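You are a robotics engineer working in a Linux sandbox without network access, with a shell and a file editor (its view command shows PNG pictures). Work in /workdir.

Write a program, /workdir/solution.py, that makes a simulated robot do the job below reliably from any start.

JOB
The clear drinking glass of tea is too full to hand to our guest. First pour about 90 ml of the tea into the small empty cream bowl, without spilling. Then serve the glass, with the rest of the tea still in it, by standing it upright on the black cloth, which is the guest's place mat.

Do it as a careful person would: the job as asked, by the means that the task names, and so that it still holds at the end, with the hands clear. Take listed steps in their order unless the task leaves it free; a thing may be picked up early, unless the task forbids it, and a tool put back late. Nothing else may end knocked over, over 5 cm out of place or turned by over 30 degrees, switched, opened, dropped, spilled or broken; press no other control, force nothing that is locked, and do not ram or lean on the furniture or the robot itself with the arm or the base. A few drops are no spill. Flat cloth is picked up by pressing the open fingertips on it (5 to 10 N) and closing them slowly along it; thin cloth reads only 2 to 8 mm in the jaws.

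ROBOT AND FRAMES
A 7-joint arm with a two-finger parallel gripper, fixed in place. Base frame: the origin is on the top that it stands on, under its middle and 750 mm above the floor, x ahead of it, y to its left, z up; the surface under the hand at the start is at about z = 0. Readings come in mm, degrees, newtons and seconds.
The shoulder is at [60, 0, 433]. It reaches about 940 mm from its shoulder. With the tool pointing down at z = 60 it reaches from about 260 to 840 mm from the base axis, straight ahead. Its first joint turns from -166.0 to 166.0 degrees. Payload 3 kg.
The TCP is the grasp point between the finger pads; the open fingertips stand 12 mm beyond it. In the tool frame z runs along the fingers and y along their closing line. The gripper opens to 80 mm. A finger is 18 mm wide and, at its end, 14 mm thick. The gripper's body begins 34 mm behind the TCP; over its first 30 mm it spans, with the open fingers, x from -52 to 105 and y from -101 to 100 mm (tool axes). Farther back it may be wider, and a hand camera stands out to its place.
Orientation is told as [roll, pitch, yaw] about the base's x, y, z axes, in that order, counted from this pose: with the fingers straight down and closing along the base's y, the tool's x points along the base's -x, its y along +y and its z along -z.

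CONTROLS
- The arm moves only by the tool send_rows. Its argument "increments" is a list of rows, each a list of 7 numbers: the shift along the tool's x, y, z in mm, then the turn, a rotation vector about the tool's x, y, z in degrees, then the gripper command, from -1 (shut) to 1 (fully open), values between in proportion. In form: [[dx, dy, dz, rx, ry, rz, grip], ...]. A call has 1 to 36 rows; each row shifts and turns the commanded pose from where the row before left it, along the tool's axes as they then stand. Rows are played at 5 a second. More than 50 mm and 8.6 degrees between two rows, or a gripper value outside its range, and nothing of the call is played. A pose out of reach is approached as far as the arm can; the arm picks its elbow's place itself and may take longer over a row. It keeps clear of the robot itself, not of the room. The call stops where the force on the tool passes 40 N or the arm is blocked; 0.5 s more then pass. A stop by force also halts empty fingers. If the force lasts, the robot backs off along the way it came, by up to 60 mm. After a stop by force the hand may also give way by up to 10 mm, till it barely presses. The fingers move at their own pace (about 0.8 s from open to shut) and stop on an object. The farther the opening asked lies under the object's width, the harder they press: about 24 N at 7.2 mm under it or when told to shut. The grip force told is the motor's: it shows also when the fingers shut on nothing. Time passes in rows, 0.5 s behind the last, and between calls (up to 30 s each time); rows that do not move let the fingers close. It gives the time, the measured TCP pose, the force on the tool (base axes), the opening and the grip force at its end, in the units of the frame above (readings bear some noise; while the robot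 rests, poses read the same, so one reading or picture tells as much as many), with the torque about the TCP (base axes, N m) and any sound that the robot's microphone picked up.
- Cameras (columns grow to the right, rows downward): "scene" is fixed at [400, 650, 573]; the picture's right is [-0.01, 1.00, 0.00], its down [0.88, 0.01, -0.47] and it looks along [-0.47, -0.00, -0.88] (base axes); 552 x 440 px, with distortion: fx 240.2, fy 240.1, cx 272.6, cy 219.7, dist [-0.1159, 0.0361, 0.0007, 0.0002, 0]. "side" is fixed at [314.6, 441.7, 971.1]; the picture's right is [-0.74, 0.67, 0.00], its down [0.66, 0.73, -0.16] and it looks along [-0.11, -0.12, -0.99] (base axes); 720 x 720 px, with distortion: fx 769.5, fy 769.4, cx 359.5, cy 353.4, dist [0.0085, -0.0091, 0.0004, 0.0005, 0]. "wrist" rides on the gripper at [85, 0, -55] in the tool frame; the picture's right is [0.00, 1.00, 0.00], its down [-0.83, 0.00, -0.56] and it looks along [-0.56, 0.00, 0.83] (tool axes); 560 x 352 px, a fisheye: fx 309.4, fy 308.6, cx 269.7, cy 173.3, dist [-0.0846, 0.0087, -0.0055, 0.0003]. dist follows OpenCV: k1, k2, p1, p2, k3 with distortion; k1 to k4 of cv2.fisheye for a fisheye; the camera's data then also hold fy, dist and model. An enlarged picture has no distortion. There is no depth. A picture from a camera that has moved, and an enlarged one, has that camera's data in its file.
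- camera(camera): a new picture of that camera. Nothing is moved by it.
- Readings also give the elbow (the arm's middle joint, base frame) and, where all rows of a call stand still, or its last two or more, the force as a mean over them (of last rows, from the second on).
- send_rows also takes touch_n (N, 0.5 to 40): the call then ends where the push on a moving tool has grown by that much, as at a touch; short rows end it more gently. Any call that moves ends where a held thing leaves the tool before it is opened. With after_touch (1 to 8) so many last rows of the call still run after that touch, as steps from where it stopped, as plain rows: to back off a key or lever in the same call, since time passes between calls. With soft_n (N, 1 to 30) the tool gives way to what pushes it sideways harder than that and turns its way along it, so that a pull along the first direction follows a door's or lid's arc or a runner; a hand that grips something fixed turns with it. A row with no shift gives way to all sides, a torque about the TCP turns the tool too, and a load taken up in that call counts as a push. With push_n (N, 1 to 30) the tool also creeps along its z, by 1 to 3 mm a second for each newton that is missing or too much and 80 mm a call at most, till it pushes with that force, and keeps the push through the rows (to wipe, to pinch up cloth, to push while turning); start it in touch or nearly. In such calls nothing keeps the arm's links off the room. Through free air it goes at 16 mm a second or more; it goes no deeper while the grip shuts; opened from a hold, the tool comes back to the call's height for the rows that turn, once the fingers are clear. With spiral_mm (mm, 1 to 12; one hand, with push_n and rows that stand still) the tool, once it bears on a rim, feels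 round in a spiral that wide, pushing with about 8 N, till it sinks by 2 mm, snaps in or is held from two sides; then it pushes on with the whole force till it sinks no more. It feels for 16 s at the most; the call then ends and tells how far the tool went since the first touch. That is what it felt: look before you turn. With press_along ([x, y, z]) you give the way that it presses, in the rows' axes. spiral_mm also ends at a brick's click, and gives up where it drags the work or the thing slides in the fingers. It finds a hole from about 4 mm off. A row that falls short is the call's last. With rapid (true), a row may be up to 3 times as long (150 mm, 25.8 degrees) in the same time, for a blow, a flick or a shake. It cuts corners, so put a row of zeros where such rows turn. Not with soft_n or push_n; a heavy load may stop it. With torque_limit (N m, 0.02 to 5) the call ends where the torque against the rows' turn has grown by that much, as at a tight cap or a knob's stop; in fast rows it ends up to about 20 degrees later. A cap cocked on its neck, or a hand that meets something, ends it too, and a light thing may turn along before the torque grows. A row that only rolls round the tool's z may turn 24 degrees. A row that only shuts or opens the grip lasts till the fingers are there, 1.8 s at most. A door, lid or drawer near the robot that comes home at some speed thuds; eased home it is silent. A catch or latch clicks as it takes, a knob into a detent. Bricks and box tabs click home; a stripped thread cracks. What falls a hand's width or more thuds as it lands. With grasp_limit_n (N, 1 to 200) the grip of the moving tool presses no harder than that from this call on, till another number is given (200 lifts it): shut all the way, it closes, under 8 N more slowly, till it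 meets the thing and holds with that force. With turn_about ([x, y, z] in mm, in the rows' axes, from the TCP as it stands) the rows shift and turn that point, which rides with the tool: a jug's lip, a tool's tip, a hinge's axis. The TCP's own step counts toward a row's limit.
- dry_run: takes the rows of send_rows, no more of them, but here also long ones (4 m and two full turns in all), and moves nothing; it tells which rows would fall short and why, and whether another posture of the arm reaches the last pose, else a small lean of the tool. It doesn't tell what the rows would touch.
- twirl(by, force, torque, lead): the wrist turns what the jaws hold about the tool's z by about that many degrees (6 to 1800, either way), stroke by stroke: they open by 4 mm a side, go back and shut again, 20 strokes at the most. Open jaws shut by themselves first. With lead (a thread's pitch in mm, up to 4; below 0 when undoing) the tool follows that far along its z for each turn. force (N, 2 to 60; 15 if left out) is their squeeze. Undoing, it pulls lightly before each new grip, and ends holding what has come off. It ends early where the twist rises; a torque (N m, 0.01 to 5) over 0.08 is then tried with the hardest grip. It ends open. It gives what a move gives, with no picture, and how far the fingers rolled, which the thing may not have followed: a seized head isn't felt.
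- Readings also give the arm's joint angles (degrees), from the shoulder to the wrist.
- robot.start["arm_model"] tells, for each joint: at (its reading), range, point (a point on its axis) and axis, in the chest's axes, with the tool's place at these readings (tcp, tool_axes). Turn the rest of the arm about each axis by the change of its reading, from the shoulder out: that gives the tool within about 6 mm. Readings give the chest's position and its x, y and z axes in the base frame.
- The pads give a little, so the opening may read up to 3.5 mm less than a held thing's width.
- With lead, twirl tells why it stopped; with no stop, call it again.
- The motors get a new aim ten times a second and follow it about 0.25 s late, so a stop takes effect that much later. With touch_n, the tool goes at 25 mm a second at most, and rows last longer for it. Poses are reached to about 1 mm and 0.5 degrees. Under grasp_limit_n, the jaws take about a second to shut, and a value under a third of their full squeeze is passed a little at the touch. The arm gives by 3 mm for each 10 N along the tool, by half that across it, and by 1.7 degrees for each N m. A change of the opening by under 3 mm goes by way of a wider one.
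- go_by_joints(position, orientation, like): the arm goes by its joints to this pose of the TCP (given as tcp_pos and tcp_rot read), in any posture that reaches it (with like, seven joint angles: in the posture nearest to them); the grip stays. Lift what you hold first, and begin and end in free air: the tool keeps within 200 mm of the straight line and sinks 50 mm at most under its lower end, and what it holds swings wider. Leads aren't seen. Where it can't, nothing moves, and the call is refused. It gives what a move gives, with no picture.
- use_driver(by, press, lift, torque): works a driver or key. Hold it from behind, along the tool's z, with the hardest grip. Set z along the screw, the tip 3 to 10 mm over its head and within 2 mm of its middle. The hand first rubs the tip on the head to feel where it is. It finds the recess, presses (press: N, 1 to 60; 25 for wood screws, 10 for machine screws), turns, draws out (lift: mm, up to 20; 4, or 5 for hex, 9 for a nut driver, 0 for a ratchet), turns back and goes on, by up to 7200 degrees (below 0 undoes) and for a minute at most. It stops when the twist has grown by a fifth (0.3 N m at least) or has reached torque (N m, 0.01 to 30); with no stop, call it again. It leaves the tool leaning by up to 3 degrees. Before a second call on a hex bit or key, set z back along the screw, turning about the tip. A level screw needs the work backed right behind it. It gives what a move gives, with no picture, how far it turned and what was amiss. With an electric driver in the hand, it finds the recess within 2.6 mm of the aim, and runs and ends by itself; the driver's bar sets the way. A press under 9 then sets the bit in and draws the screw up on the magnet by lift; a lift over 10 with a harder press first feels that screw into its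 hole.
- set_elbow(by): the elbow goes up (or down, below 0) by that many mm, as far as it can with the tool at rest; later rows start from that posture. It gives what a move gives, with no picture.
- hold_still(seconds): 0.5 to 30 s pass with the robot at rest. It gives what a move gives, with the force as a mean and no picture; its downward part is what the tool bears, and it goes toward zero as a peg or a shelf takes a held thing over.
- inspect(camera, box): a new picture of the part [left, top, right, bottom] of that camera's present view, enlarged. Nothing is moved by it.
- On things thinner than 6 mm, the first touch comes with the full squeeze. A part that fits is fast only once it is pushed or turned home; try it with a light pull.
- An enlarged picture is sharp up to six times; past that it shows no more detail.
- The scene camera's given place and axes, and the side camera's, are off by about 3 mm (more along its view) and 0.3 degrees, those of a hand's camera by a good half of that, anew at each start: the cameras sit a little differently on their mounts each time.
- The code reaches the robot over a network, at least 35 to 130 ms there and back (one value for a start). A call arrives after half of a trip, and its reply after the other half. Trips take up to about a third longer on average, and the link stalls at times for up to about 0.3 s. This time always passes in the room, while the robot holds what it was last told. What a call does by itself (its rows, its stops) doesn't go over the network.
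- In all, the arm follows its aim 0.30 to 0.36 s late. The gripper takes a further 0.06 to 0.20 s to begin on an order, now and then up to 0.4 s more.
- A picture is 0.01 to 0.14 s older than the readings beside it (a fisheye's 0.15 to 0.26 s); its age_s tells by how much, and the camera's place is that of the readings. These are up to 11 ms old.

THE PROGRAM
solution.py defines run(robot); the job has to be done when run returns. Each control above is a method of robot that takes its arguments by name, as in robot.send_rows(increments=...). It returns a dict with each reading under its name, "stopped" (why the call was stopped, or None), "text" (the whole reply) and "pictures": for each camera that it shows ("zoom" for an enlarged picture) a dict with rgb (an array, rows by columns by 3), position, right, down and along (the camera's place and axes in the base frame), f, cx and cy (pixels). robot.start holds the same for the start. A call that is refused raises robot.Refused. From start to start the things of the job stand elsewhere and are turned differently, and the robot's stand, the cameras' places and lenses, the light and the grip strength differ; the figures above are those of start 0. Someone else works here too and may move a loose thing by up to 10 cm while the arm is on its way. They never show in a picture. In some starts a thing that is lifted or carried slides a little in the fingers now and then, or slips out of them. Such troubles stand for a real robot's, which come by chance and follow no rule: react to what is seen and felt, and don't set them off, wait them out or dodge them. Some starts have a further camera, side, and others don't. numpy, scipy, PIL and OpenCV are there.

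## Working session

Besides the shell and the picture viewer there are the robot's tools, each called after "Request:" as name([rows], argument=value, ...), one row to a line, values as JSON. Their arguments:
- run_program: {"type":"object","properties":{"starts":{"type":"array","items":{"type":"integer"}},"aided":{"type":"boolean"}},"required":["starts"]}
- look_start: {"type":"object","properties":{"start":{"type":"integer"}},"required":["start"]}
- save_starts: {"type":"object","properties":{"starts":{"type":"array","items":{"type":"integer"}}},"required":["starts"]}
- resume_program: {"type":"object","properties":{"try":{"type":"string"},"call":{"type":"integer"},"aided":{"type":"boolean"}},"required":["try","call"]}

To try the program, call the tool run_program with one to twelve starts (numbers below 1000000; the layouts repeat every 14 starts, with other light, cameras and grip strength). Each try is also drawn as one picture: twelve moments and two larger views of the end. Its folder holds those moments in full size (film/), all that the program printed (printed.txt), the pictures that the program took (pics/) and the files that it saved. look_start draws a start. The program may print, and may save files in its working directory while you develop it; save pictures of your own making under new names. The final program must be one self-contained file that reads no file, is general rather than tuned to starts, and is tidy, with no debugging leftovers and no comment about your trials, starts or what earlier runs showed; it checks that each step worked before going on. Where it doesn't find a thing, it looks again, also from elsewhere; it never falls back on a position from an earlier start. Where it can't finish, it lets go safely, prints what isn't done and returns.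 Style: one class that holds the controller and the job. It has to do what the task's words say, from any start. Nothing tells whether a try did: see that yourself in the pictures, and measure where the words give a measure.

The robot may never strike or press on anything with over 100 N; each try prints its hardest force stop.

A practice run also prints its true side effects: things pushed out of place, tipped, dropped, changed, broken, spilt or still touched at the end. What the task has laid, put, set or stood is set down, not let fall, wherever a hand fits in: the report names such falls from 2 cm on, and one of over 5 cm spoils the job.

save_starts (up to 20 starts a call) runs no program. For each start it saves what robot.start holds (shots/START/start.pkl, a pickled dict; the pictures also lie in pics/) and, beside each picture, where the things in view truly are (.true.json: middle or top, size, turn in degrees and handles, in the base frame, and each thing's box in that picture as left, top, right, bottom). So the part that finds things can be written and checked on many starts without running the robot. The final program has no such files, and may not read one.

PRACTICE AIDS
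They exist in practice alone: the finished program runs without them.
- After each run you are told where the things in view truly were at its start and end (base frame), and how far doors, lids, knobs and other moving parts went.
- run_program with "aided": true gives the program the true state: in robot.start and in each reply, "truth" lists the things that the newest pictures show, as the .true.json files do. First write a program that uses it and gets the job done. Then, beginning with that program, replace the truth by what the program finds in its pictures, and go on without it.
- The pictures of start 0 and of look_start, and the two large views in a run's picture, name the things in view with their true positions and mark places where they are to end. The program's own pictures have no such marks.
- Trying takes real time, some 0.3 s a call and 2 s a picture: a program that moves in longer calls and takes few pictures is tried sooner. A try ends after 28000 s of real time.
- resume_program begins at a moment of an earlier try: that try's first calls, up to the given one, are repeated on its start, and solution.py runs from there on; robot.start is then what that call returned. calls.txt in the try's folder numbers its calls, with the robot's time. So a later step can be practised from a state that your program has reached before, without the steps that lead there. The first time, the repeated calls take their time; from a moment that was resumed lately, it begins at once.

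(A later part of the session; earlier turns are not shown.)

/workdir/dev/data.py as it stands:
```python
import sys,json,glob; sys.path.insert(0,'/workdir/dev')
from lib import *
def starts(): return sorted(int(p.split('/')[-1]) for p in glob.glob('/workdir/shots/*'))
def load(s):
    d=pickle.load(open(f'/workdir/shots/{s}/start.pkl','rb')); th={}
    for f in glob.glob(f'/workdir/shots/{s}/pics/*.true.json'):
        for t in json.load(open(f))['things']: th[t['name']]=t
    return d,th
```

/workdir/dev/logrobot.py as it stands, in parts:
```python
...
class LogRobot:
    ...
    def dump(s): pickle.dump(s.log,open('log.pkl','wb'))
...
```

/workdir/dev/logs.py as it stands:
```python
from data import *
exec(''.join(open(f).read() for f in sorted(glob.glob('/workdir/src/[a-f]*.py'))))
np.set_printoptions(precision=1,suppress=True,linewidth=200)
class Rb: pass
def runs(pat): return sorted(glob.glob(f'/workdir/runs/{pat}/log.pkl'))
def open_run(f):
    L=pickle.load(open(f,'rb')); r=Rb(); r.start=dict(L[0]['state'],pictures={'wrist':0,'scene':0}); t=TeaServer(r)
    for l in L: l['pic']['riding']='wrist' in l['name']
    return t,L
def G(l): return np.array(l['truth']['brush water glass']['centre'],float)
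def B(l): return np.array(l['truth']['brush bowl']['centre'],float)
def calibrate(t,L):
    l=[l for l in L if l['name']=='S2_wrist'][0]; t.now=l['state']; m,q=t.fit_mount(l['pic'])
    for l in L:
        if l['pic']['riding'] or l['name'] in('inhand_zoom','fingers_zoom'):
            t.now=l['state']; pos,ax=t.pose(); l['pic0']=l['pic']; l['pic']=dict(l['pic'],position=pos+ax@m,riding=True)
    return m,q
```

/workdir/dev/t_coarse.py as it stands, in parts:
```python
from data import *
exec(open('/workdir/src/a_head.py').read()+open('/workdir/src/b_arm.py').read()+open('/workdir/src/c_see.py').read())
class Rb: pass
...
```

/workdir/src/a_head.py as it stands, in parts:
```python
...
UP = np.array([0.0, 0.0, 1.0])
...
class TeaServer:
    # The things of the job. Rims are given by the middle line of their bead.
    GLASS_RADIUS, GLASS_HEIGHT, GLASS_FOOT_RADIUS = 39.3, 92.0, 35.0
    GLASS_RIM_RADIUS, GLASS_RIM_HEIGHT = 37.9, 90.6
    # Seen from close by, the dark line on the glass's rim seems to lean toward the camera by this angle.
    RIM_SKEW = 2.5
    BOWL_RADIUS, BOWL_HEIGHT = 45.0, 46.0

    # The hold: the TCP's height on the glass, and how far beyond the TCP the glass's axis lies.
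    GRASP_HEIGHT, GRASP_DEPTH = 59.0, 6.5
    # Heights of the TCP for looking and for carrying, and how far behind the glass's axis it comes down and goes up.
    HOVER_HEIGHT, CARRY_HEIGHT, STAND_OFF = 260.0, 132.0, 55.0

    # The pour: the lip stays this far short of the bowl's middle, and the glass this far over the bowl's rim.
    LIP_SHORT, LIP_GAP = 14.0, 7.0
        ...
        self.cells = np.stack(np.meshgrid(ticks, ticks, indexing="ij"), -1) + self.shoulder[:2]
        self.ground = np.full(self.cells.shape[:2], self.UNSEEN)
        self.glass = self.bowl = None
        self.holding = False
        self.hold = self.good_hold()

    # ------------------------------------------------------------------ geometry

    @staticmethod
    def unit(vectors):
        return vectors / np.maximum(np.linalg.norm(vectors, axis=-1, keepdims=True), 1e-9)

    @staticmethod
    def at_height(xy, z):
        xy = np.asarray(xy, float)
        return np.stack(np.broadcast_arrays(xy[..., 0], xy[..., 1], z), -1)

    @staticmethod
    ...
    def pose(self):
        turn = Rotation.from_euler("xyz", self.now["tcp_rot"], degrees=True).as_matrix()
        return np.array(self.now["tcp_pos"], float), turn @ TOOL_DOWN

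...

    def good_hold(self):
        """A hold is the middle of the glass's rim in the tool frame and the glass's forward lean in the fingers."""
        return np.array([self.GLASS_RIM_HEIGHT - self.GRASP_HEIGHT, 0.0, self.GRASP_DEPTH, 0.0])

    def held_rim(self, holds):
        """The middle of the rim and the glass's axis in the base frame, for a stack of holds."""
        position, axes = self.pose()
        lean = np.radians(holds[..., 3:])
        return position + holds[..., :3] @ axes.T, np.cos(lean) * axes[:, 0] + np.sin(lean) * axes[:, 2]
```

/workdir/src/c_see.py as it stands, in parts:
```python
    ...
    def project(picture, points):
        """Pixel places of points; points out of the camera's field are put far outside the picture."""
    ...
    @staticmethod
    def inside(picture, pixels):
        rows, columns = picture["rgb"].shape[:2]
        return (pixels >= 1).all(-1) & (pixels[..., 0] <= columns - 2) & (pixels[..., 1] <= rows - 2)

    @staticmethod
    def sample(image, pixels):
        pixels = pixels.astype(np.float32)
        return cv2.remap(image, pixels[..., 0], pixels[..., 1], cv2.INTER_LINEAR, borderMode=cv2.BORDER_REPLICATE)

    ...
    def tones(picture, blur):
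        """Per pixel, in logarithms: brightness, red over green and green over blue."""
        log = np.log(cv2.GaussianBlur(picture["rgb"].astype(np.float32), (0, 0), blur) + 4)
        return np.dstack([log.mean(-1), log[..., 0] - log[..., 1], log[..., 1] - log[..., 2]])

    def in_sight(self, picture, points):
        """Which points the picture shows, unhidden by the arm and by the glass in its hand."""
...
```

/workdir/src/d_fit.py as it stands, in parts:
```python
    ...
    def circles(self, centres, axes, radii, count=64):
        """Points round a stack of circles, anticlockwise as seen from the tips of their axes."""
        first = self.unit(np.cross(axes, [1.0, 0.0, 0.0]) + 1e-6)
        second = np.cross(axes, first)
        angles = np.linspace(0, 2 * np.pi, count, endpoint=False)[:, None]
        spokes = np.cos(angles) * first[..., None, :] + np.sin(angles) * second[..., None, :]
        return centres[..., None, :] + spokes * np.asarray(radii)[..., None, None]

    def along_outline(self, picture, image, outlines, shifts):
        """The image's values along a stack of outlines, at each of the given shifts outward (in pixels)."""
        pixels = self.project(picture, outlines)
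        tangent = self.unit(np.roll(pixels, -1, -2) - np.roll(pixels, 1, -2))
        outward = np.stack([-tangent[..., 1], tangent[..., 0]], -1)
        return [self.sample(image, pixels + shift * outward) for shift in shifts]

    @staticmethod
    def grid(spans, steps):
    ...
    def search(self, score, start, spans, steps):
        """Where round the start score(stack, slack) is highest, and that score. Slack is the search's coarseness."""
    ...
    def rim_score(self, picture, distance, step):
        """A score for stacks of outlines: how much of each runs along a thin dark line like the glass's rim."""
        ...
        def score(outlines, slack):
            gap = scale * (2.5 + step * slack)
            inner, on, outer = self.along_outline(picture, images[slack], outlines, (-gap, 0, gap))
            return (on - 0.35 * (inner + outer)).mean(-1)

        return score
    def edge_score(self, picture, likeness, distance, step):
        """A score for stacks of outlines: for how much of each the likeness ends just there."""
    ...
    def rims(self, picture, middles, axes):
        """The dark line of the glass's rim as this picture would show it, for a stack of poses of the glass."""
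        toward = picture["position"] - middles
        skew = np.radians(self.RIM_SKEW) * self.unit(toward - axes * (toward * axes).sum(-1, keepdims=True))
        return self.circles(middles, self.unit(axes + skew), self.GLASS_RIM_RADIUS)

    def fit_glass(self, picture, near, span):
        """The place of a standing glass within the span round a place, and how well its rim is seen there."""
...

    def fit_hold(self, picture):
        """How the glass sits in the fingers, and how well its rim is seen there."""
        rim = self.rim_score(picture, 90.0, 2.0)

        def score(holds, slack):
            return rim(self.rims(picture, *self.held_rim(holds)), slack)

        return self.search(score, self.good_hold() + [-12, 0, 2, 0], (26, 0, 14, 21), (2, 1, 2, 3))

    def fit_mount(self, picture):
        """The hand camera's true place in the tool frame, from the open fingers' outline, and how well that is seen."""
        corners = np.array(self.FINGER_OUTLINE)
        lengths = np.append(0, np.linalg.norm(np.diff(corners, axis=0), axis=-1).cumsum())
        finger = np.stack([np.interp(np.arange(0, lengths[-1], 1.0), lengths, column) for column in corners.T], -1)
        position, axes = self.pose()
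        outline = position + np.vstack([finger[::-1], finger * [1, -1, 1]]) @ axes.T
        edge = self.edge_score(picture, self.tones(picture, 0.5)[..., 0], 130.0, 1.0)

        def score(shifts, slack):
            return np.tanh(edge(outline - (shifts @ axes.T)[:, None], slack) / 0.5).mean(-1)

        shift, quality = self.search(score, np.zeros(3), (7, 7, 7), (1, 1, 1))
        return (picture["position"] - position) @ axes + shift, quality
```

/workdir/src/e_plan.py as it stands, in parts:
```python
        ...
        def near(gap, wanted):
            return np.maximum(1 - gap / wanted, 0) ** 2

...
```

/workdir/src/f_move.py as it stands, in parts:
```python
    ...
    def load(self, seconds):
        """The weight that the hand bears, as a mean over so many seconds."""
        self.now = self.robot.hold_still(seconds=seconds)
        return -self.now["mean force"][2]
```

```bash
cd /workdir; python3 - <<'E'
p='src/a_head.py'; s=open(p).read()
s=s.replace('GLASS_RIM_RADIUS, GLASS_RIM_HEIGHT = 37.9, 90.6','GLASS_RIM_RADIUS, GLASS_RIM_HEIGHT, GLASS_WALL, GLASS_FLOOR = 38.6, 90.6, 2.8, 10.0')
s=s.replace('BOWL_RADIUS, BOWL_HEIGHT = 45.0, 46.0','BOWL_RADIUS, BOWL_HEIGHT, BOWL_FOOT_RADIUS = 45.0, 46.0, 41.0')
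s=s.replace('''    def good_hold(self):''','''    def bore(self, height):
        """The glass's inner radius at this height over its foot."""
        flare = (self.GLASS_RADIUS - self.GLASS_FOOT_RADIUS) / self.GLASS_HEIGHT
        return self.GLASS_FOOT_RADIUS - self.GLASS_WALL + flare * height

    def millilitres(self, level):
        """How much tea the upright glass holds at this level."""
        low, high = self.bore(self.GLASS_FLOOR), self.bore(level)
        return np.pi * (level - self.GLASS_FLOOR) * (low ** 2 + low * high + high ** 2) / 3000

    def good_hold(self):''')
open(p,'w').write(s)
p='src/d_fit.py'; s=open(p).read()
a=s.index('    def along_outline('); b=s.index("    @staticmethod\n    def grid")
s=s[:a]+'''    def along_outline(self, picture, image, outlines, shifts):
        """The image's values along a stack of outlines, at each of the given shifts outward (in pixels)."""
        pixels = self.project(picture, outlines)
        tangent = self.unit(np.roll(pixels, -1, -2) - np.roll(pixels, 1, -2))
        outward = np.stack([-tangent[..., 1], tangent[..., 0]], -1)
        return [self.sample(image, pixels + shift * outward) for shift in shifts]

'''+s[b:]
s=s.replace('''            return (on - 0.35 * (inner + outer)).mean(-1)
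''','''            shown = self.inside(picture, self.project(picture, outlines), 2.5 * scale)
            return np.where(shown, on - 0.35 * (inner + outer), 0.35 - 0.15 * slack).mean(-1)
''')
s=s.replace('''    def fit_mount(''','''    def fit_level(self, picture):
        """The tea's level in the held, upright glass, and how well its far edge is seen there."""
        light, red, _ = np.moveaxis(self.tones(picture, 0.6), -1, 0)
        edge = self.edge_score(picture, red - 0.5 * light, 120.0, 0.5)
        rim, axis = self.held_rim(self.hold)
        far = self.circles(np.zeros(3), UP, 1.0) @ self.pose()[1][:, 2] > 0.2

        def score(levels, slack):
            middles = rim + (levels - self.GLASS_RIM_HEIGHT) * axis
            return np.tanh(edge(self.circles(middles, UP, self.bore(levels[:, 0])), slack) / 0.5)[:, far].mean(-1)

        level, quality = self.search(score, np.array([50.0]), (32,), (0.5,))
        return level[0], quality

    def bowl_outline(self, picture, place):
        """The outline of a bowl at this place as the picture would show it: its far rim and its near foot."""
        rim = self.circles(self.at_height(place, self.BOWL_HEIGHT - 2), UP, self.BOWL_RADIUS)
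        foot = self.circles(self.at_height(place, 2.0), UP, self.BOWL_FOOT_RADIUS)
        wall = np.cross(np.roll(rim, -1, 0) - np.roll(rim, 1, 0), rim - foot)
        return np.where((wall * (picture["position"] - rim)).sum(-1, keepdims=True) > 0, foot, rim)

    def fit_bowl(self, picture, near, span):
        """The bowl's place within the span round a place, and how well its outline is seen there."""
        step = max(1.5, span / 20)
        light, red, _ = np.moveaxis(self.tones(picture, 0.6), -1, 0)
        distance = np.linalg.norm(self.at_height(near, self.BOWL_HEIGHT) - picture["position"])
        edge = self.edge_score(picture, light - 1.5 * red, distance, step)
        outline = self.bowl_outline(picture, near) - self.at_height(near, 0.0)

        def score(places, slack):
            outlines = self.at_height(places, 0.0)[:, None] + outline
            seen = self.in_sight(picture, outlines)
            return (np.tanh(edge(outlines, slack) / 0.35) * seen).sum(-1) / np.maximum(seen.sum(-1), 0.3 * len(outline))

        return self.search(score, near[:2], (span, span), (step, step))

    def fit_mount(''')
open(p,'w').write(s)
p='src/c_see.py'; s=open(p).read()
s=s.replace('''    def inside(picture, pixels):
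        rows, columns = picture["rgb"].shape[:2]
        return (pixels >= 1).all(-1) & (pixels[..., 0] <= columns - 2) & (pixels[..., 1] <= rows - 2)
''','''    def inside(picture, pixels, margin=1.0):
        last = np.array(picture["rgb"].shape[1::-1]) - 1
        return ((pixels >= margin) & (pixels <= last - margin)).all(-1)
''')
open(p,'w').write(s)
E
cd dev; cat > t_fit.py <<'E'
from logs import *
import collections
rng=np.random.default_rng(0); R=collections.defaultdict(list)
for f in runs('01[12]*'):
    if 'start111' in f or 'start2/' in f: continue
    t,L=open_run(f); m,q=calibrate(t,L)
    for l in L:
        n=l['name']; t.now=l['state']; pos,ax=t.pose(); t0=time.process_time(); p=l['pic']
        if n in('S7_wrist','S8_wrist','P2_wrist','P3_wrist','C1_wrist','C2_wrist'):
            h,sc=t.fit_hold(p); t.hold=h; t.holding=True; rim,a=t.held_rim(h); e=(rim-44.6*a-G(l))@ax
            R['hold '+n].append([sc,e[0],e[1],e[2],np.degrees(np.arccos(a[2]))-l["truth"]["brush water glass"]["tilt"],time.process_time()-t0])
            if n[0]!='P': lv,sc=t.fit_level(p); R['level '+n].append([sc,lv,t.millilitres(lv)])
        if n=='C3_wrist': t.holding=False
        if n.endswith('_g_zoom') or n in('S3_wrist','S4_wrist','S5_wrist','S6_wrist','C4_wrist'):
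            vis=t.in_sight(p,t.circles(t.at_height(G(l),90.),UP,38.)).mean()
            if vis>0.6:
                span=25 if 'zoom' in n and 'S5' not in n else 6
                x,sc=t.fit_glass(p,G(l)[:2]+rng.uniform(-.4,.4,2)*span,span); u=t.unit(t.at_height(G(l)-p['position'],0)); e=np.r_[x[:2]-G(l)[:2],0]
                R['glass '+n].append([sc,e@u,np.cross(u,e)[2],x[2],time.process_time()-t0])
        if n.endswith('_b_zoom') or n in('P2_wrist','P3_wrist'):
            vis=t.in_sight(p,t.bowl_outline(p,B(l))).mean()
            if vis>0.15:
                t0=time.process_time(); x,sc=t.fit_bowl(p,B(l)[:2]+rng.uniform(-10,10,2),25); u=t.unit(t.at_height(B(l)-p['position'],0)); e=np.r_[x[:2]-B(l)[:2],0]
                R['bowl '+n].append([sc,e@u,np.cross(u,e)[2],vis,time.process_time()-t0])
np.set_printoptions(precision=2)
for k in sorted(R):
    a=np.array(R[k]); print(f'{k:28s}{len(a):3d}',' | '.join(f'{c.mean():.2f} [{c.min():.2f},{c.max():.2f}]' for c in a.T))
E
time python3 t_fit.py
```

```text
bowl P2_scene_b_zoom         13 0.85 [0.71,0.99] | 0.79 [-3.11,6.30] | -0.70 [-7.56,4.29] | 0.95 [0.41,1.00] | 0.15 [0.12,0.19]
bowl P2_side_b_zoom          13 0.97 [0.85,1.00] | 0.18 [-5.07,4.11] | 0.42 [-1.55,3.26] | 0.98 [0.86,1.00] | 0.19 [0.14,0.23]
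bowl P2_wrist                13 0.99 [0.99,1.00] | 3.07 [2.00,4.28] | 0.50 [-0.26,2.00] | 0.48 [0.44,0.61] | 0.15 [0.11,0.18]
bowl P2_wrist_b_zoom         13 1.00 [1.00,1.00] | 1.88 [0.80,3.01] | 0.15 [-0.57,1.46] | 0.48 [0.44,0.61] | 0.15 [0.12,0.18]
bowl P3_scene_b_zoom         13 0.80 [0.42,1.00] | 4.10 [-3.21,42.40] | 0.22 [-7.40,6.04] | 0.79 [0.19,1.00] | 0.16 [0.12,0.19]
bowl P3_wrist                13 0.98 [0.95,1.00] | 2.81 [1.24,4.08] | 0.27 [-1.21,1.49] | 0.28 [0.23,0.44] | 0.15 [0.11,0.18]
bowl P3_wrist_b_zoom         13 0.96 [0.91,1.00] | 2.10 [0.82,3.04] | -0.02 [-1.45,1.34] | 0.28 [0.23,0.44] | 0.16 [0.12,0.19]
bowl S1_scene_b_zoom         13 0.85 [0.71,0.98] | 0.77 [-3.23,6.31] | -0.64 [-7.67,4.55] | 1.00 [1.00,1.00] | 0.13 [0.09,0.15]
bowl S1_side_b_zoom          13 0.96 [0.85,1.00] | 0.14 [-5.19,4.08] | 0.37 [-1.52,3.24] | 0.97 [0.64,1.00] | 0.17 [0.14,0.18]
bowl S1_wrist_b_zoom         13 0.91 [0.82,1.00] | -0.49 [-2.44,0.95] | -0.40 [-2.06,2.14] | 1.00 [1.00,1.00] | 0.13 [0.10,0.14]
glass C4_wrist               13 0.43 [0.34,0.52] | 0.61 [-0.87,1.54] | -0.02 [-2.89,0.76] | 92.72 [91.52,93.72] | 0.10 [0.08,0.12]
glass C5_scene_g_zoom        11 0.62 [0.41,0.74] | 0.73 [-3.64,5.24] | -0.12 [-4.84,3.45] | 89.84 [88.02,92.26] | 0.21 [0.16,0.26]
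glass C5_wrist_g_zoom        11 0.54 [0.46,0.61] | 0.65 [-1.02,2.71] | -0.00 [-0.78,0.84] | 89.16 [87.32,91.10] | 0.22 [0.16,0.25]
glass S1_scene_g_zoom        13 0.67 [0.50,0.79] | -0.31 [-5.07,5.83] | -1.04 [-5.74,2.32] | 91.62 [89.02,93.46] | 0.22 [0.16,0.25]
glass S1_side_g_zoom         13 0.65 [0.39,0.77] | -0.72 [-4.77,2.12] | 0.60 [-2.78,4.27] | 90.42 [88.16,92.30] | 0.31 [0.22,0.35]
glass S1_wrist_g_zoom        13 0.66 [0.53,0.78] | 1.85 [-0.15,4.72] | -0.13 [-2.45,2.87] | 89.70 [89.02,90.60] | 0.24 [0.17,0.29]
glass S2_wrist_g_zoom        13 0.77 [0.72,0.82] | -0.80 [-1.41,0.32] | 0.02 [-0.70,1.14] | 90.98 [90.26,91.42] | 0.26 [0.23,0.28]
glass S3_wrist               13 0.69 [0.62,0.77] | -0.70 [-1.30,-0.01] | 0.16 [-0.36,0.74] | 91.53 [90.10,92.12] | 0.11 [0.08,0.13]
glass S4_wrist               13 0.47 [0.38,0.63] | 0.33 [-0.17,0.96] | -0.09 [-0.62,0.36] | 91.49 [90.30,91.98] | 0.11 [0.08,0.12]
glass S5_wrist               13 0.60 [0.52,0.74] | 0.07 [-0.61,1.06] | -0.01 [-0.46,0.45] | 91.65 [91.10,92.02] | 0.11 [0.08,0.17]
glass S5_wrist_g_zoom        13 0.61 [0.52,0.73] | 0.04 [-0.69,0.87] | -0.13 [-0.50,0.29] | 91.39 [90.98,91.72] | 0.12 [0.08,0.16]
glass S6_wrist               13 0.61 [0.55,0.69] | -0.84 [-1.80,-0.15] | -0.10 [-0.58,0.39] | 91.80 [91.38,92.10] | 0.12 [0.09,0.14]
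hold C1_wrist                13 0.59 [0.50,0.66] | 0.90 [0.26,1.50] | 0.09 [-0.38,0.72] | -0.90 [-2.04,-0.27] | -0.18 [-3.49,0.87] | 0.53 [0.41,0.62]
hold C2_wrist                13 0.52 [0.43,0.64] | -1.49 [-31.13,2.45] | 0.09 [-0.61,1.45] | -0.22 [-1.82,3.16] | 0.72 [-4.15,5.84] | 0.52 [0.40,0.64]
hold P2_wrist                13 0.65 [0.63,0.67] | 1.14 [0.36,1.66] | -0.03 [-0.70,0.81] | -0.48 [-1.34,0.37] | 0.11 [-1.13,0.93] | 0.52 [0.40,0.65]
hold P3_wrist                13 0.56 [0.44,0.67] | 1.24 [0.69,2.11] | 0.20 [-0.37,0.93] | -0.74 [-1.89,0.24] | 0.39 [-0.71,3.06] | 0.54 [0.42,0.64]
hold S7_wrist                13 0.62 [0.57,0.70] | 1.15 [0.71,1.87] | -0.01 [-0.64,0.53] | -0.74 [-2.39,0.62] | 0.73 [0.14,1.54] | 0.55 [0.40,0.63]
hold S8_wrist                13 0.63 [0.52,0.70] | 1.21 [0.67,1.95] | -0.14 [-0.91,0.62] | -0.85 [-1.77,0.05] | 0.50 [-0.19,1.06] | 0.54 [0.40,0.64]
level C1_wrist               13 0.51 [0.35,0.69] | 62.30 [60.05,63.35] | 188.81 [180.10,192.84]
level C2_wrist               13 0.48 [0.23,0.68] | 58.90 [16.91,64.19] | 176.45 [23.40,196.15]
level S7_wrist               13 0.56 [0.46,0.74] | 62.91 [62.22,63.45] | 191.17 [188.48,193.23]
level S8_wrist               13 0.68 [0.52,0.89] | 62.68 [61.10,63.47] | 190.26 [184.17,193.33]
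real	1m34.525s
user	1m31.213s
sys	0m3.985s
```

```bash
cd /workdir/dev; sed -i 's/self.at_height(place, self.BOWL_HEIGHT - 2), UP/self.at_height(place, self.BOWL_HEIGHT), UP/' ../src/d_fit.py; cat > t_hold.py <<'E'
from logs import *
ims=[];E=[]
for f in runs('01[12]*'):
    if 'start111' in f or 'start2/' in f: continue
    t,L=open_run(f); m,q=calibrate(t,L)
    for l in L:
        n=l['name']; t.now=l['state']; pos,ax=t.pose(); p=l['pic']
        if n in('S8_wrist','P2_wrist','P3_wrist','C1_wrist'):
            h,sc=t.fit_hold(p); rim,a=t.held_rim(h); e=np.degrees(np.arccos(a[2]))-l["truth"]["brush water glass"]["tilt"]; E.append((n[:2],e,sc))
            if abs(e)>1.3:
                im=cv2.resize((255*(p['rgb'][90:,100:440,::-1]/255)**.6).astype(np.uint8),None,fx=2,fy=2,interpolation=cv2.INTER_CUBIC)
                for u in t.project(p,t.rims(p,rim,a)): cv2.circle(im,(int((u[0]-100+.5)*2),int((u[1]-90+.5)*2)),1,(0,255,0),-1)
                cv2.putText(im,f'{f.split("/")[-2]} {n} {h} e{e:.1f} {sc:.2f}',(4,16),0,.5,(0,255,255)); ims.append(im)
print(len(ims))
for k in('S8','P2','P3','C1'): print(k,np.array([e[1] for e in E if e[0]==k]),min(e[2] for e in E if e[0]==k))
ims=ims[:4]
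if len(ims)%2: ims.append(ims[0]*0)
if ims: cv2.imwrite('m.png',np.vstack([np.hstack(ims[i:i+2]) for i in range(0,len(ims),2)]))
E
python3 t_hold.py
```

```text
3
S8 [ 0.1  0.8  0.5 -0.2  0.8  0.2  1.1  0.8  0.4  0.4  0.7  0.1  0.7] 0.52322763
P2 [-0.  -0.7  0.9  0.2  0.9 -0.4  0.9 -0.2  0.5 -1.1  0.6  0.3 -0.5] 0.62635255
P3 [ 0.4  0.1  1.   0.6  0.8 -0.1  3.1 -0.6  0.2 -0.7  0.5  0.1 -0.2] 0.440574
C1 [ 0.3 -3.5  0.4  0.4 -0.7  0.3 -2.3  0.1  0.3  0.3  0.6  0.5  0.9] 0.50164604
```

View /workdir/dev/m.png

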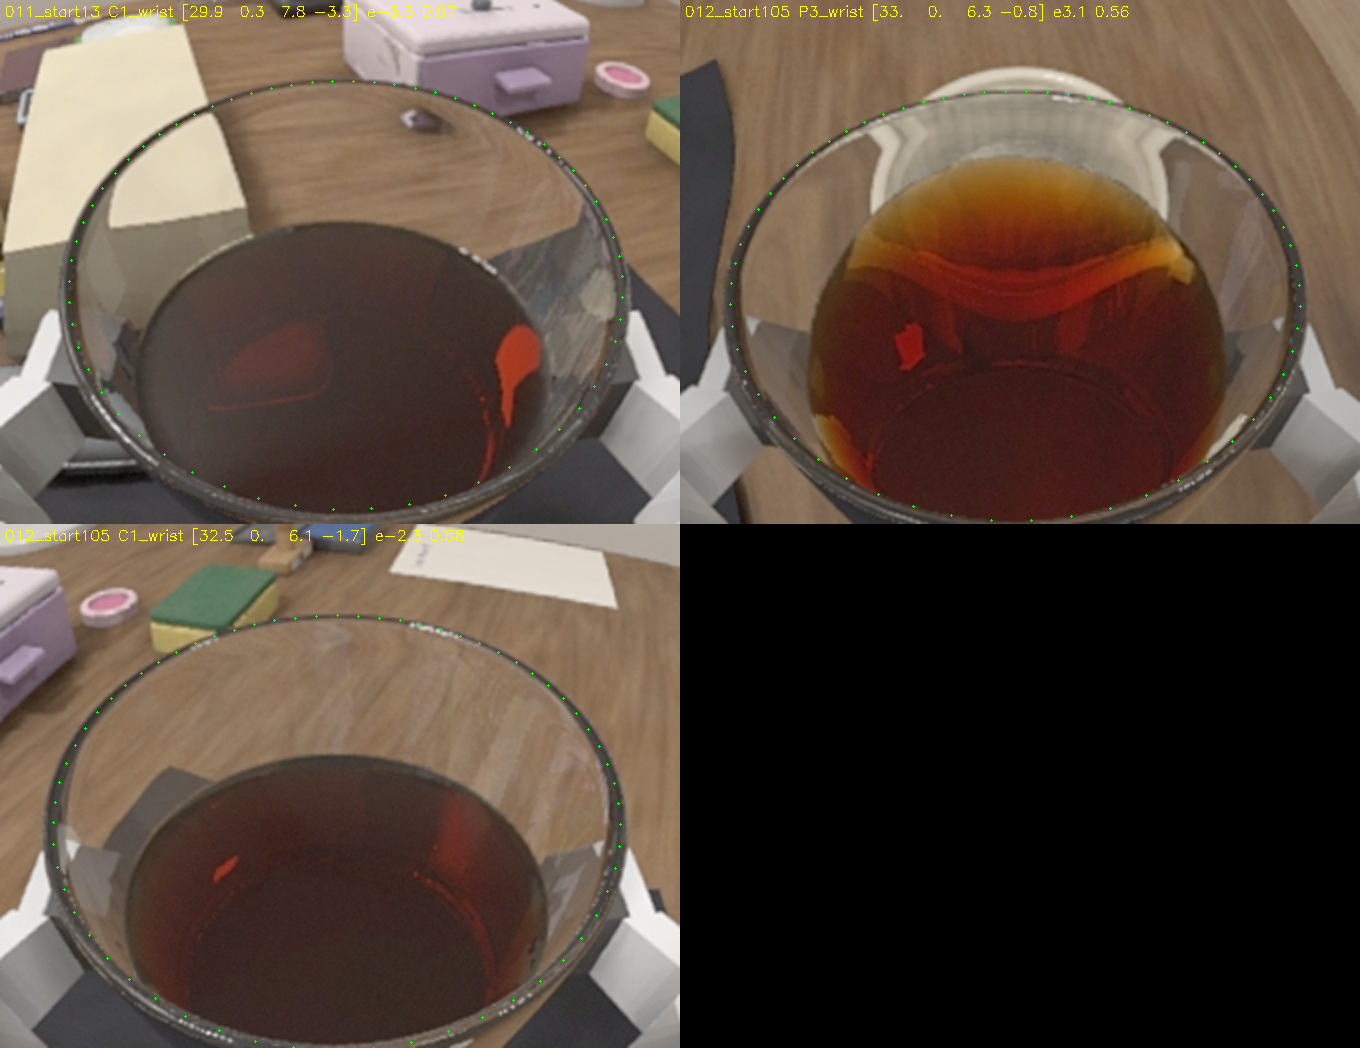

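```bash
cd /workdir/dev; cat > t_band.py <<'E'
from logs import *
S=[]
for f in runs('01[12]*'):
    if 'start111' in f or 'start2/' in f: continue
    t,L=open_run(f); m,q=calibrate(t,L)
    for l in L:
        n=l['name']; t.now=l['state']; pos,ax=t.pose(); p=l['pic']
        if n in('S8_wrist','P2_wrist','P3_wrist','C1_wrist','S7_wrist'):
            S.append(dict(run=f.split('/')[-2],name=n,pic=p,state=l['state'],truth=G(l),tilt=l["truth"]["brush water glass"]["tilt"],hold=t.fit_hold(p)[0]))
pickle.dump((t.robot.start,S),open('holds.pkl','wb'))
E
python3 t_band.py; cat > t_band2.py <<'E'
from logs import *
st,S=pickle.load(open('holds.pkl','rb')); r=Rb(); r.start=st; t=TeaServer(r)
out=[]
for nm in('S8','P2','P3','C1'):
    A=[]
    for s in S:
        if s['name'][:2]!=nm: continue
        t.now=s['state']; pos,ax=t.pose(); p=s['pic']; rim,a=t.held_rim(s['hold']-[1.1,0,-.8,0])
        if abs(np.degrees(np.arccos(a[2]))-s['tilt'])>1.2: continue
        th=np.radians(np.arange(-180,180,1.))[:,None]; f=np.cross(a,ax[:,1]); u=np.cos(th)*f+np.sin(th)*ax[:,1]
        P=rim+37.9*u; tg=np.cross(a,u); nrm=t.unit(np.cross(tg,P-p['position'])); nrm*=np.sign((nrm*u).sum(-1,keepdims=True))
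        o=np.arange(-4,4.01,0.05)[:,None,None]
        A.append(t.sample(t.tones(p,0.5),t.project(p,P+o*nrm)))
    A=np.array(A); g=np.tanh(np.linalg.norm(np.gradient(A,axis=1)*20*[1,1.5,0.7],axis=-1)/1.0).mean(0); Lm=A[...,0].mean(0)
    im=np.hstack([(Lm-Lm.min())/np.ptp(Lm),g]); im=cv2.resize(cv2.cvtColor((im*255).astype(np.uint8),cv2.COLOR_GRAY2BGR),None,fx=2,fy=1.5)
    for o in(-1.4,1.4): im[int((o+4)*20*1.5),::6]=(0,255,0)
    out.append(im)
cv2.imwrite('m.png',np.vstack(out))
E
python3 t_band2.py
```

```text
(no output)
```

View /workdir/dev/m.png

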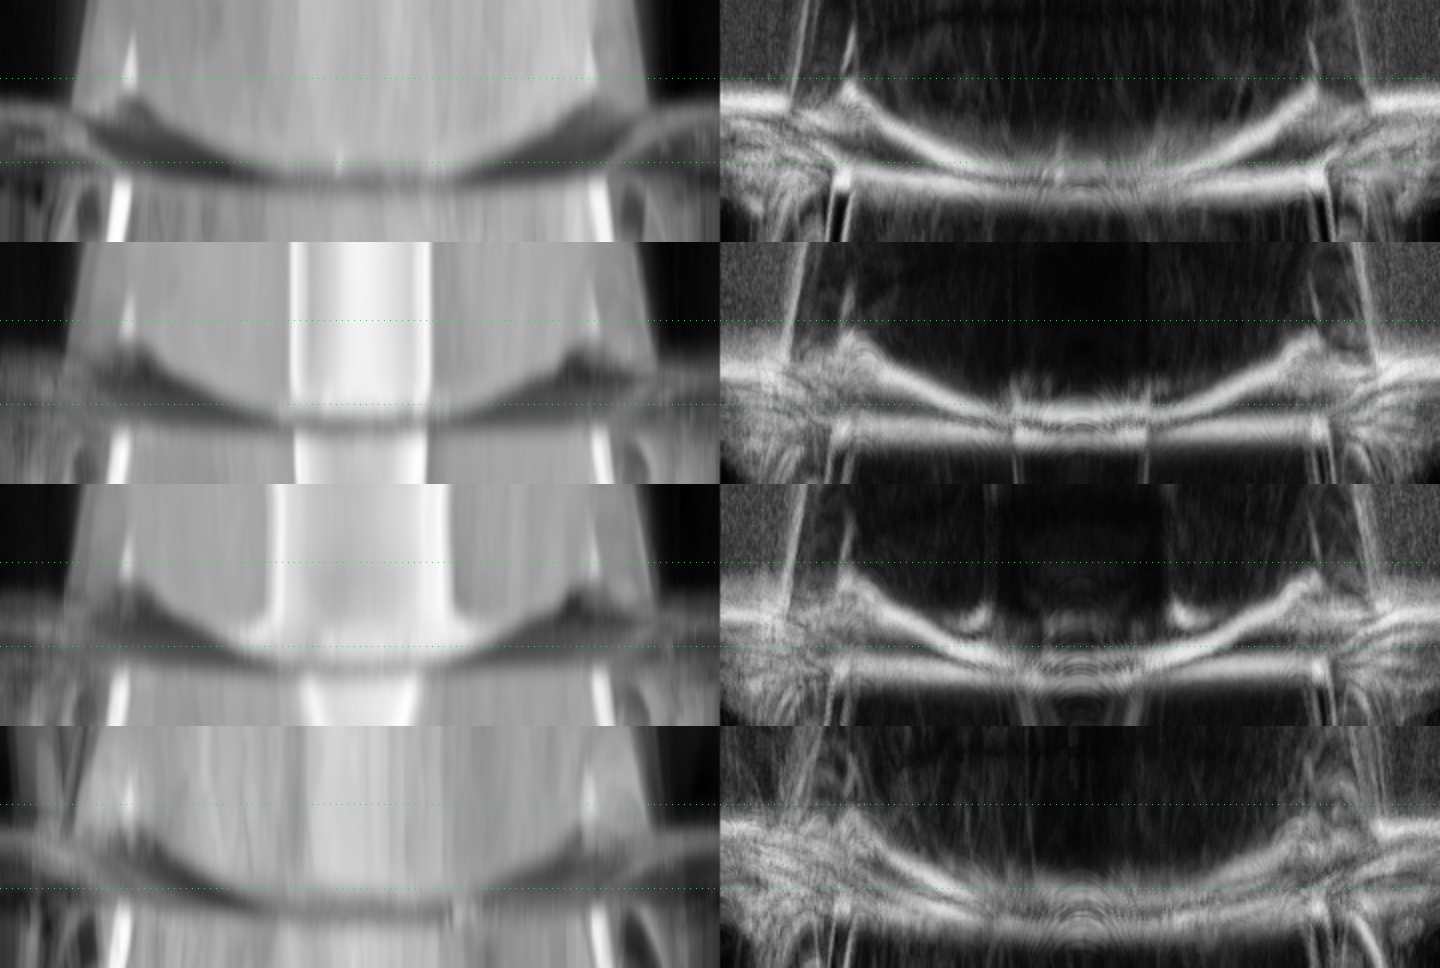

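```bash
cd /workdir; python3 - <<'E'
p='src/d_fit.py'; s=open(p).read()
a=s.index('    def fit_hold('); b=s.index("    def fit_level(")
s=s[:a]+'''    def fit_hold(self, picture):
        """How the glass sits in the fingers, and how well its rim is seen there.

        The rim's dark line finds it; the bead's outer edge, and its inner edge in front of the tea, then fix it.
        """
        light, red, _ = np.moveaxis(self.tones(picture, 0.5), -1, 0)
        line = self.rim_score(picture, 90.0, 2.0)
        outer_edge = self.edge_score(picture, -light, 150.0, 0.5)
        inner_edge = self.edge_score(picture, red - 0.3 * light, 100.0, 0.5)
        onward = self.circles(np.zeros(3), self.pose()[1][:, 0], 1.0) @ self.pose()[1][:, 2]

        def rough(holds, slack):
            return line(self.rims(picture, *self.held_rim(holds)), slack)

        def fine(holds, slack):
            ring = self.circles(*self.held_rim(holds), self.GLASS_RIM_RADIUS)
            tangent = np.roll(ring, -1, -2) - np.roll(ring, 1, -2)
            bead = self.GLASS_WALL / 2 * self.unit(np.cross(tangent, picture["position"] - ring))
            outer = np.tanh(outer_edge(ring + bead, slack) / 0.4)[:, onward > -0.6]
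            inner = np.tanh(inner_edge(ring - bead, slack) / 0.4)[:, onward < -0.75]
            return 0.7 * outer.mean(-1) + 0.3 * inner.mean(-1)

        hold, _ = self.search(rough, self.good_hold() + [-12, 0, 2, 0], (26, 0, 14, 21), (2, 1, 2, 3))
        return self.search(fine, hold, (3, 0.5, 3, 6), (0.5, 0.5, 0.5, 1))

'''+s[b:]
s=s.replace('''        first = self.unit(np.cross(axes, [1.0, 0.0, 0.0]) + 1e-6)
''','''        first = self.unit(np.cross(axes, [1.0, 0.0, 0.0]))
''')
open(p,'w').write(s)
E
cd dev; cat > t_hold.py <<'E'
from logs import *
st,S=pickle.load(open('holds.pkl','rb')); r=Rb(); r.start=st; t=TeaServer(r)
for nm in('S7','S8','P2','P3','C1'):
    E=[]
    for s in S:
        if s['name'][:2]!=nm: continue
        t.now=s['state']; pos,ax=t.pose(); p=s['pic']; t0=time.process_time(); h,q=t.fit_hold(p); rim,a=t.held_rim(h); e=(rim-44.6*a-s['truth'])@ax
        f=t.unit(np.cross(UP,ax[:,1])); tl=np.degrees(np.arctan2(a@f,a[2])); t.hold=h
        E.append([tl-(s['tilt'] if nm[0]=='P' or tl>0 else -s['tilt']),e[0],e[2],q,*(t.fit_level(p) if nm[0]!='P' else (0,0))])
    E=np.array(E); print(nm,E[:,0],'x',E[:,1].mean().round(2),E[:,1].std().round(2),'z',E[:,2].mean().round(2),E[:,2].std().round(2),'q',E[:,3].min().round(2),'level',E[:,4].mean().round(2),E[:,4].std().round(2),round(time.process_time()-t0,2))
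E
python3 t_hold.py
```

```text
S7 [-1.5 -2.7 -1.  -1.3 -1.4 -2.7 -1.8 -2.  -1.8 -2.5 -4.1 -2.1 -5. ] x 0.16 0.27 z 2.33 1.1 q 0.59 level 62.27 0.49 1.48
S8 [-1.5 -1.5 -1.7 -0.3 -1.6 -1.9 -0.9 -2.1 -2.3 -2.1 -5.  -1.8 -1.7] x 0.18 0.4 z 2.16 0.77 q 0.69 level 61.99 0.78 1.22
P2 [-2.1 -1.9 -1.2 -2.3 -1.9 -2.3 -1.6 -1.5 -1.8 -2.8 -1.8 -2.  -3. ] x 0.24 0.38 z 1.88 0.81 q 0.73 level 0.0 0.0 1.35
P3 [-1.6 -1.6 -1.4 -2.4 -2.4 -2.3 -1.5 -1.7 -1.3 -2.5 -1.7 -2.  -3.3] x 0.26 0.33 z 1.9 0.72 q 0.67 level 0.0 0.0 1.51
C1 [-1.  -1.2 -1.7 -1.4 -0.5 -2.1 -1.1 -1.2 -1.8 -1.7 -1.6 -2.  -2.6] x -0.07 0.51 z 1.81 0.74 q 0.41 level 61.75 1.19 1.51
```

```bash
cd /workdir/dev; cat > t_hold2.py <<'E'
from logs import *
st,S=pickle.load(open('holds.pkl','rb')); r=Rb(); r.start=st; t=TeaServer(r); ims=[]
for nm,i in(('S7',10),('S7',12)):
    s=[s for s in S if s['name'][:2]==nm][i]
    t.now=s['state']; pos,ax=t.pose(); p=s['pic']; h,q=t.fit_hold(p); rim,a=t.held_rim(h)
    im=cv2.resize((255*(p['rgb'][120:,110:430,::-1]/255)**.6).astype(np.uint8),None,fx=2.6,fy=2.6,interpolation=cv2.INTER_CUBIC)
    ring=t.circles(rim,a,38.6); tg=np.roll(ring,-1,0)-np.roll(ring,1,0); b=1.4*t.unit(np.cross(tg,p['position']-ring))
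    for P,c in((ring+b,(0,255,0)),(ring-b,(255,255,0))):
        for u in t.project(p,P): cv2.circle(im,(int((u[0]-110+.5)*2.6),int((u[1]-120+.5)*2.6)),1,c,-1)
    cv2.putText(im,f'{s["run"]} {h} {q:.2f}',(4,16),0,.5,(0,255,255)); ims.append(im)
cv2.imwrite('m.png',np.hstack(ims))
E
python3 t_hold2.py
```

```text
(no output)
```

View /workdir/dev/m.png

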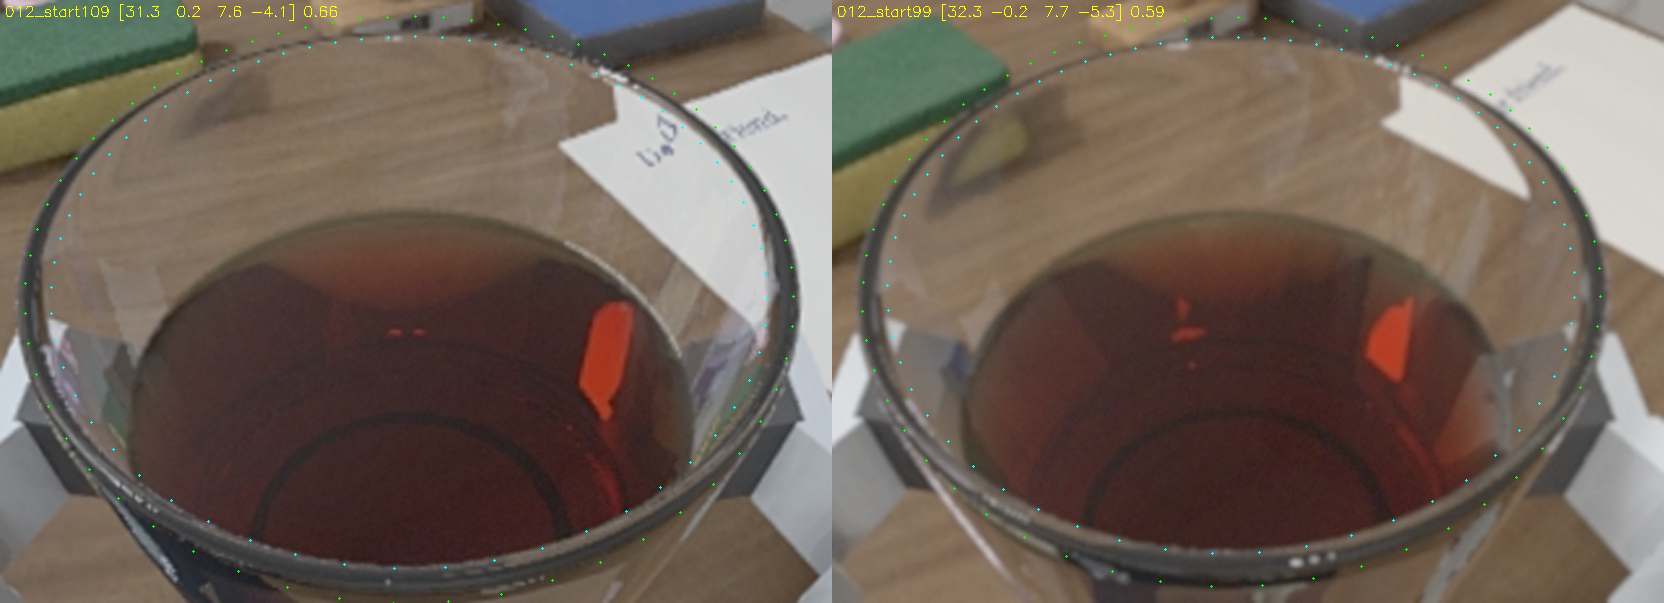

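```bash
cd /workdir/dev; cat > t_hold3.py <<'E'
from logs import *
st,S=pickle.load(open('holds.pkl','rb')); r=Rb(); r.start=st; t=TeaServer(r); self=t
def fit(picture,hold,D,T,bead0,wl,blur):
    light, red, _ = np.moveaxis(self.tones(picture, blur), -1, 0)
    line = self.rim_score(picture, 90.0, 2.0)
    outer_edge = self.edge_score(picture, -light, D, 0.5)
    inner_edge = self.edge_score(picture, red - 0.3 * light, 100.0, 0.5)
    onward = self.circles(np.zeros(3), self.pose()[1][:, 0], 1.0) @ self.pose()[1][:, 2]
    def fine(holds, slack):
        ring = self.circles(*self.held_rim(holds), self.GLASS_RIM_RADIUS)
        tangent = np.roll(ring, -1, -2) - np.roll(ring, 1, -2)
        bead = bead0 * self.unit(np.cross(tangent, picture["position"] - ring))
        outer = np.tanh(outer_edge(ring + bead, slack) / T)[:, onward > -0.6]
        inner = np.tanh(inner_edge(ring - bead, slack) / 0.4)[:, onward < -0.75]
        return 0.7 * outer.mean(-1) + 0.3 * inner.mean(-1)+(wl*line(self.rims(picture, *self.held_rim(holds)), slack) if wl else 0)
    return self.search(fine, hold, (2, 0, 2, 5), (0.5, 0.5, 0.5, 1))
for par in((280,.2,1.4,0,.3),(280,.2,1.0,0,.3),(200,.25,1.0,0,.3),(280,.2,1.0,0.5,.3)):
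    E=[]
    for s in S:
        t.now=s['state']; pos,ax=t.pose(); p=s['pic']; h,q=fit(p,s['hold'],*par); rim,a=t.held_rim(h); e=(rim-44.6*a-s['truth'])@ax
        f=t.unit(np.cross(UP,ax[:,1])); tl=np.degrees(np.arctan2(a@f,a[2])); t.hold=h
        E.append([tl-(s['tilt'] if s['name'][0]=='P' or h[3]>0 else -s['tilt']),e[0],e[2],q])
    E=np.array(E); print(par,'lean',np.round(np.percentile(E[:,0],[0,5,25,50,75,95,100]),1),'x',E[:,1].mean().round(2),E[:,1].std().round(2),'z',E[:,2].mean().round(2),E[:,2].std().round(2),'q',E[:,3].min().round(2),E[:,3].mean().round(2))
E
python3 t_hold3.py
```

```text
(280, 0.2, 1.4, 0, 0.3) lean [-3.7 -2.5 -1.9 -1.5 -1.3 -0.9 -0. ] x 0.07 0.4 z 1.57 0.67 q 0.5 0.85
(280, 0.2, 1.0, 0, 0.3) lean [-2.1 -1.9 -1.4 -1.1 -0.8 -0.1  0.7] x 0.81 0.42 z 1.12 0.76 q 0.56 0.84
(200, 0.25, 1.0, 0, 0.3) lean [-2.3 -2.2 -1.6 -1.3 -0.9 -0.2  0.8] x 0.79 0.42 z 1.32 0.71 q 0.48 0.83
(280, 0.2, 1.0, 0.5, 0.3) lean [-2.1 -1.9 -1.5 -1.1 -0.7  0.1  0.6] x 0.84 0.43 z 0.86 0.75 q 0.66 1.1
```

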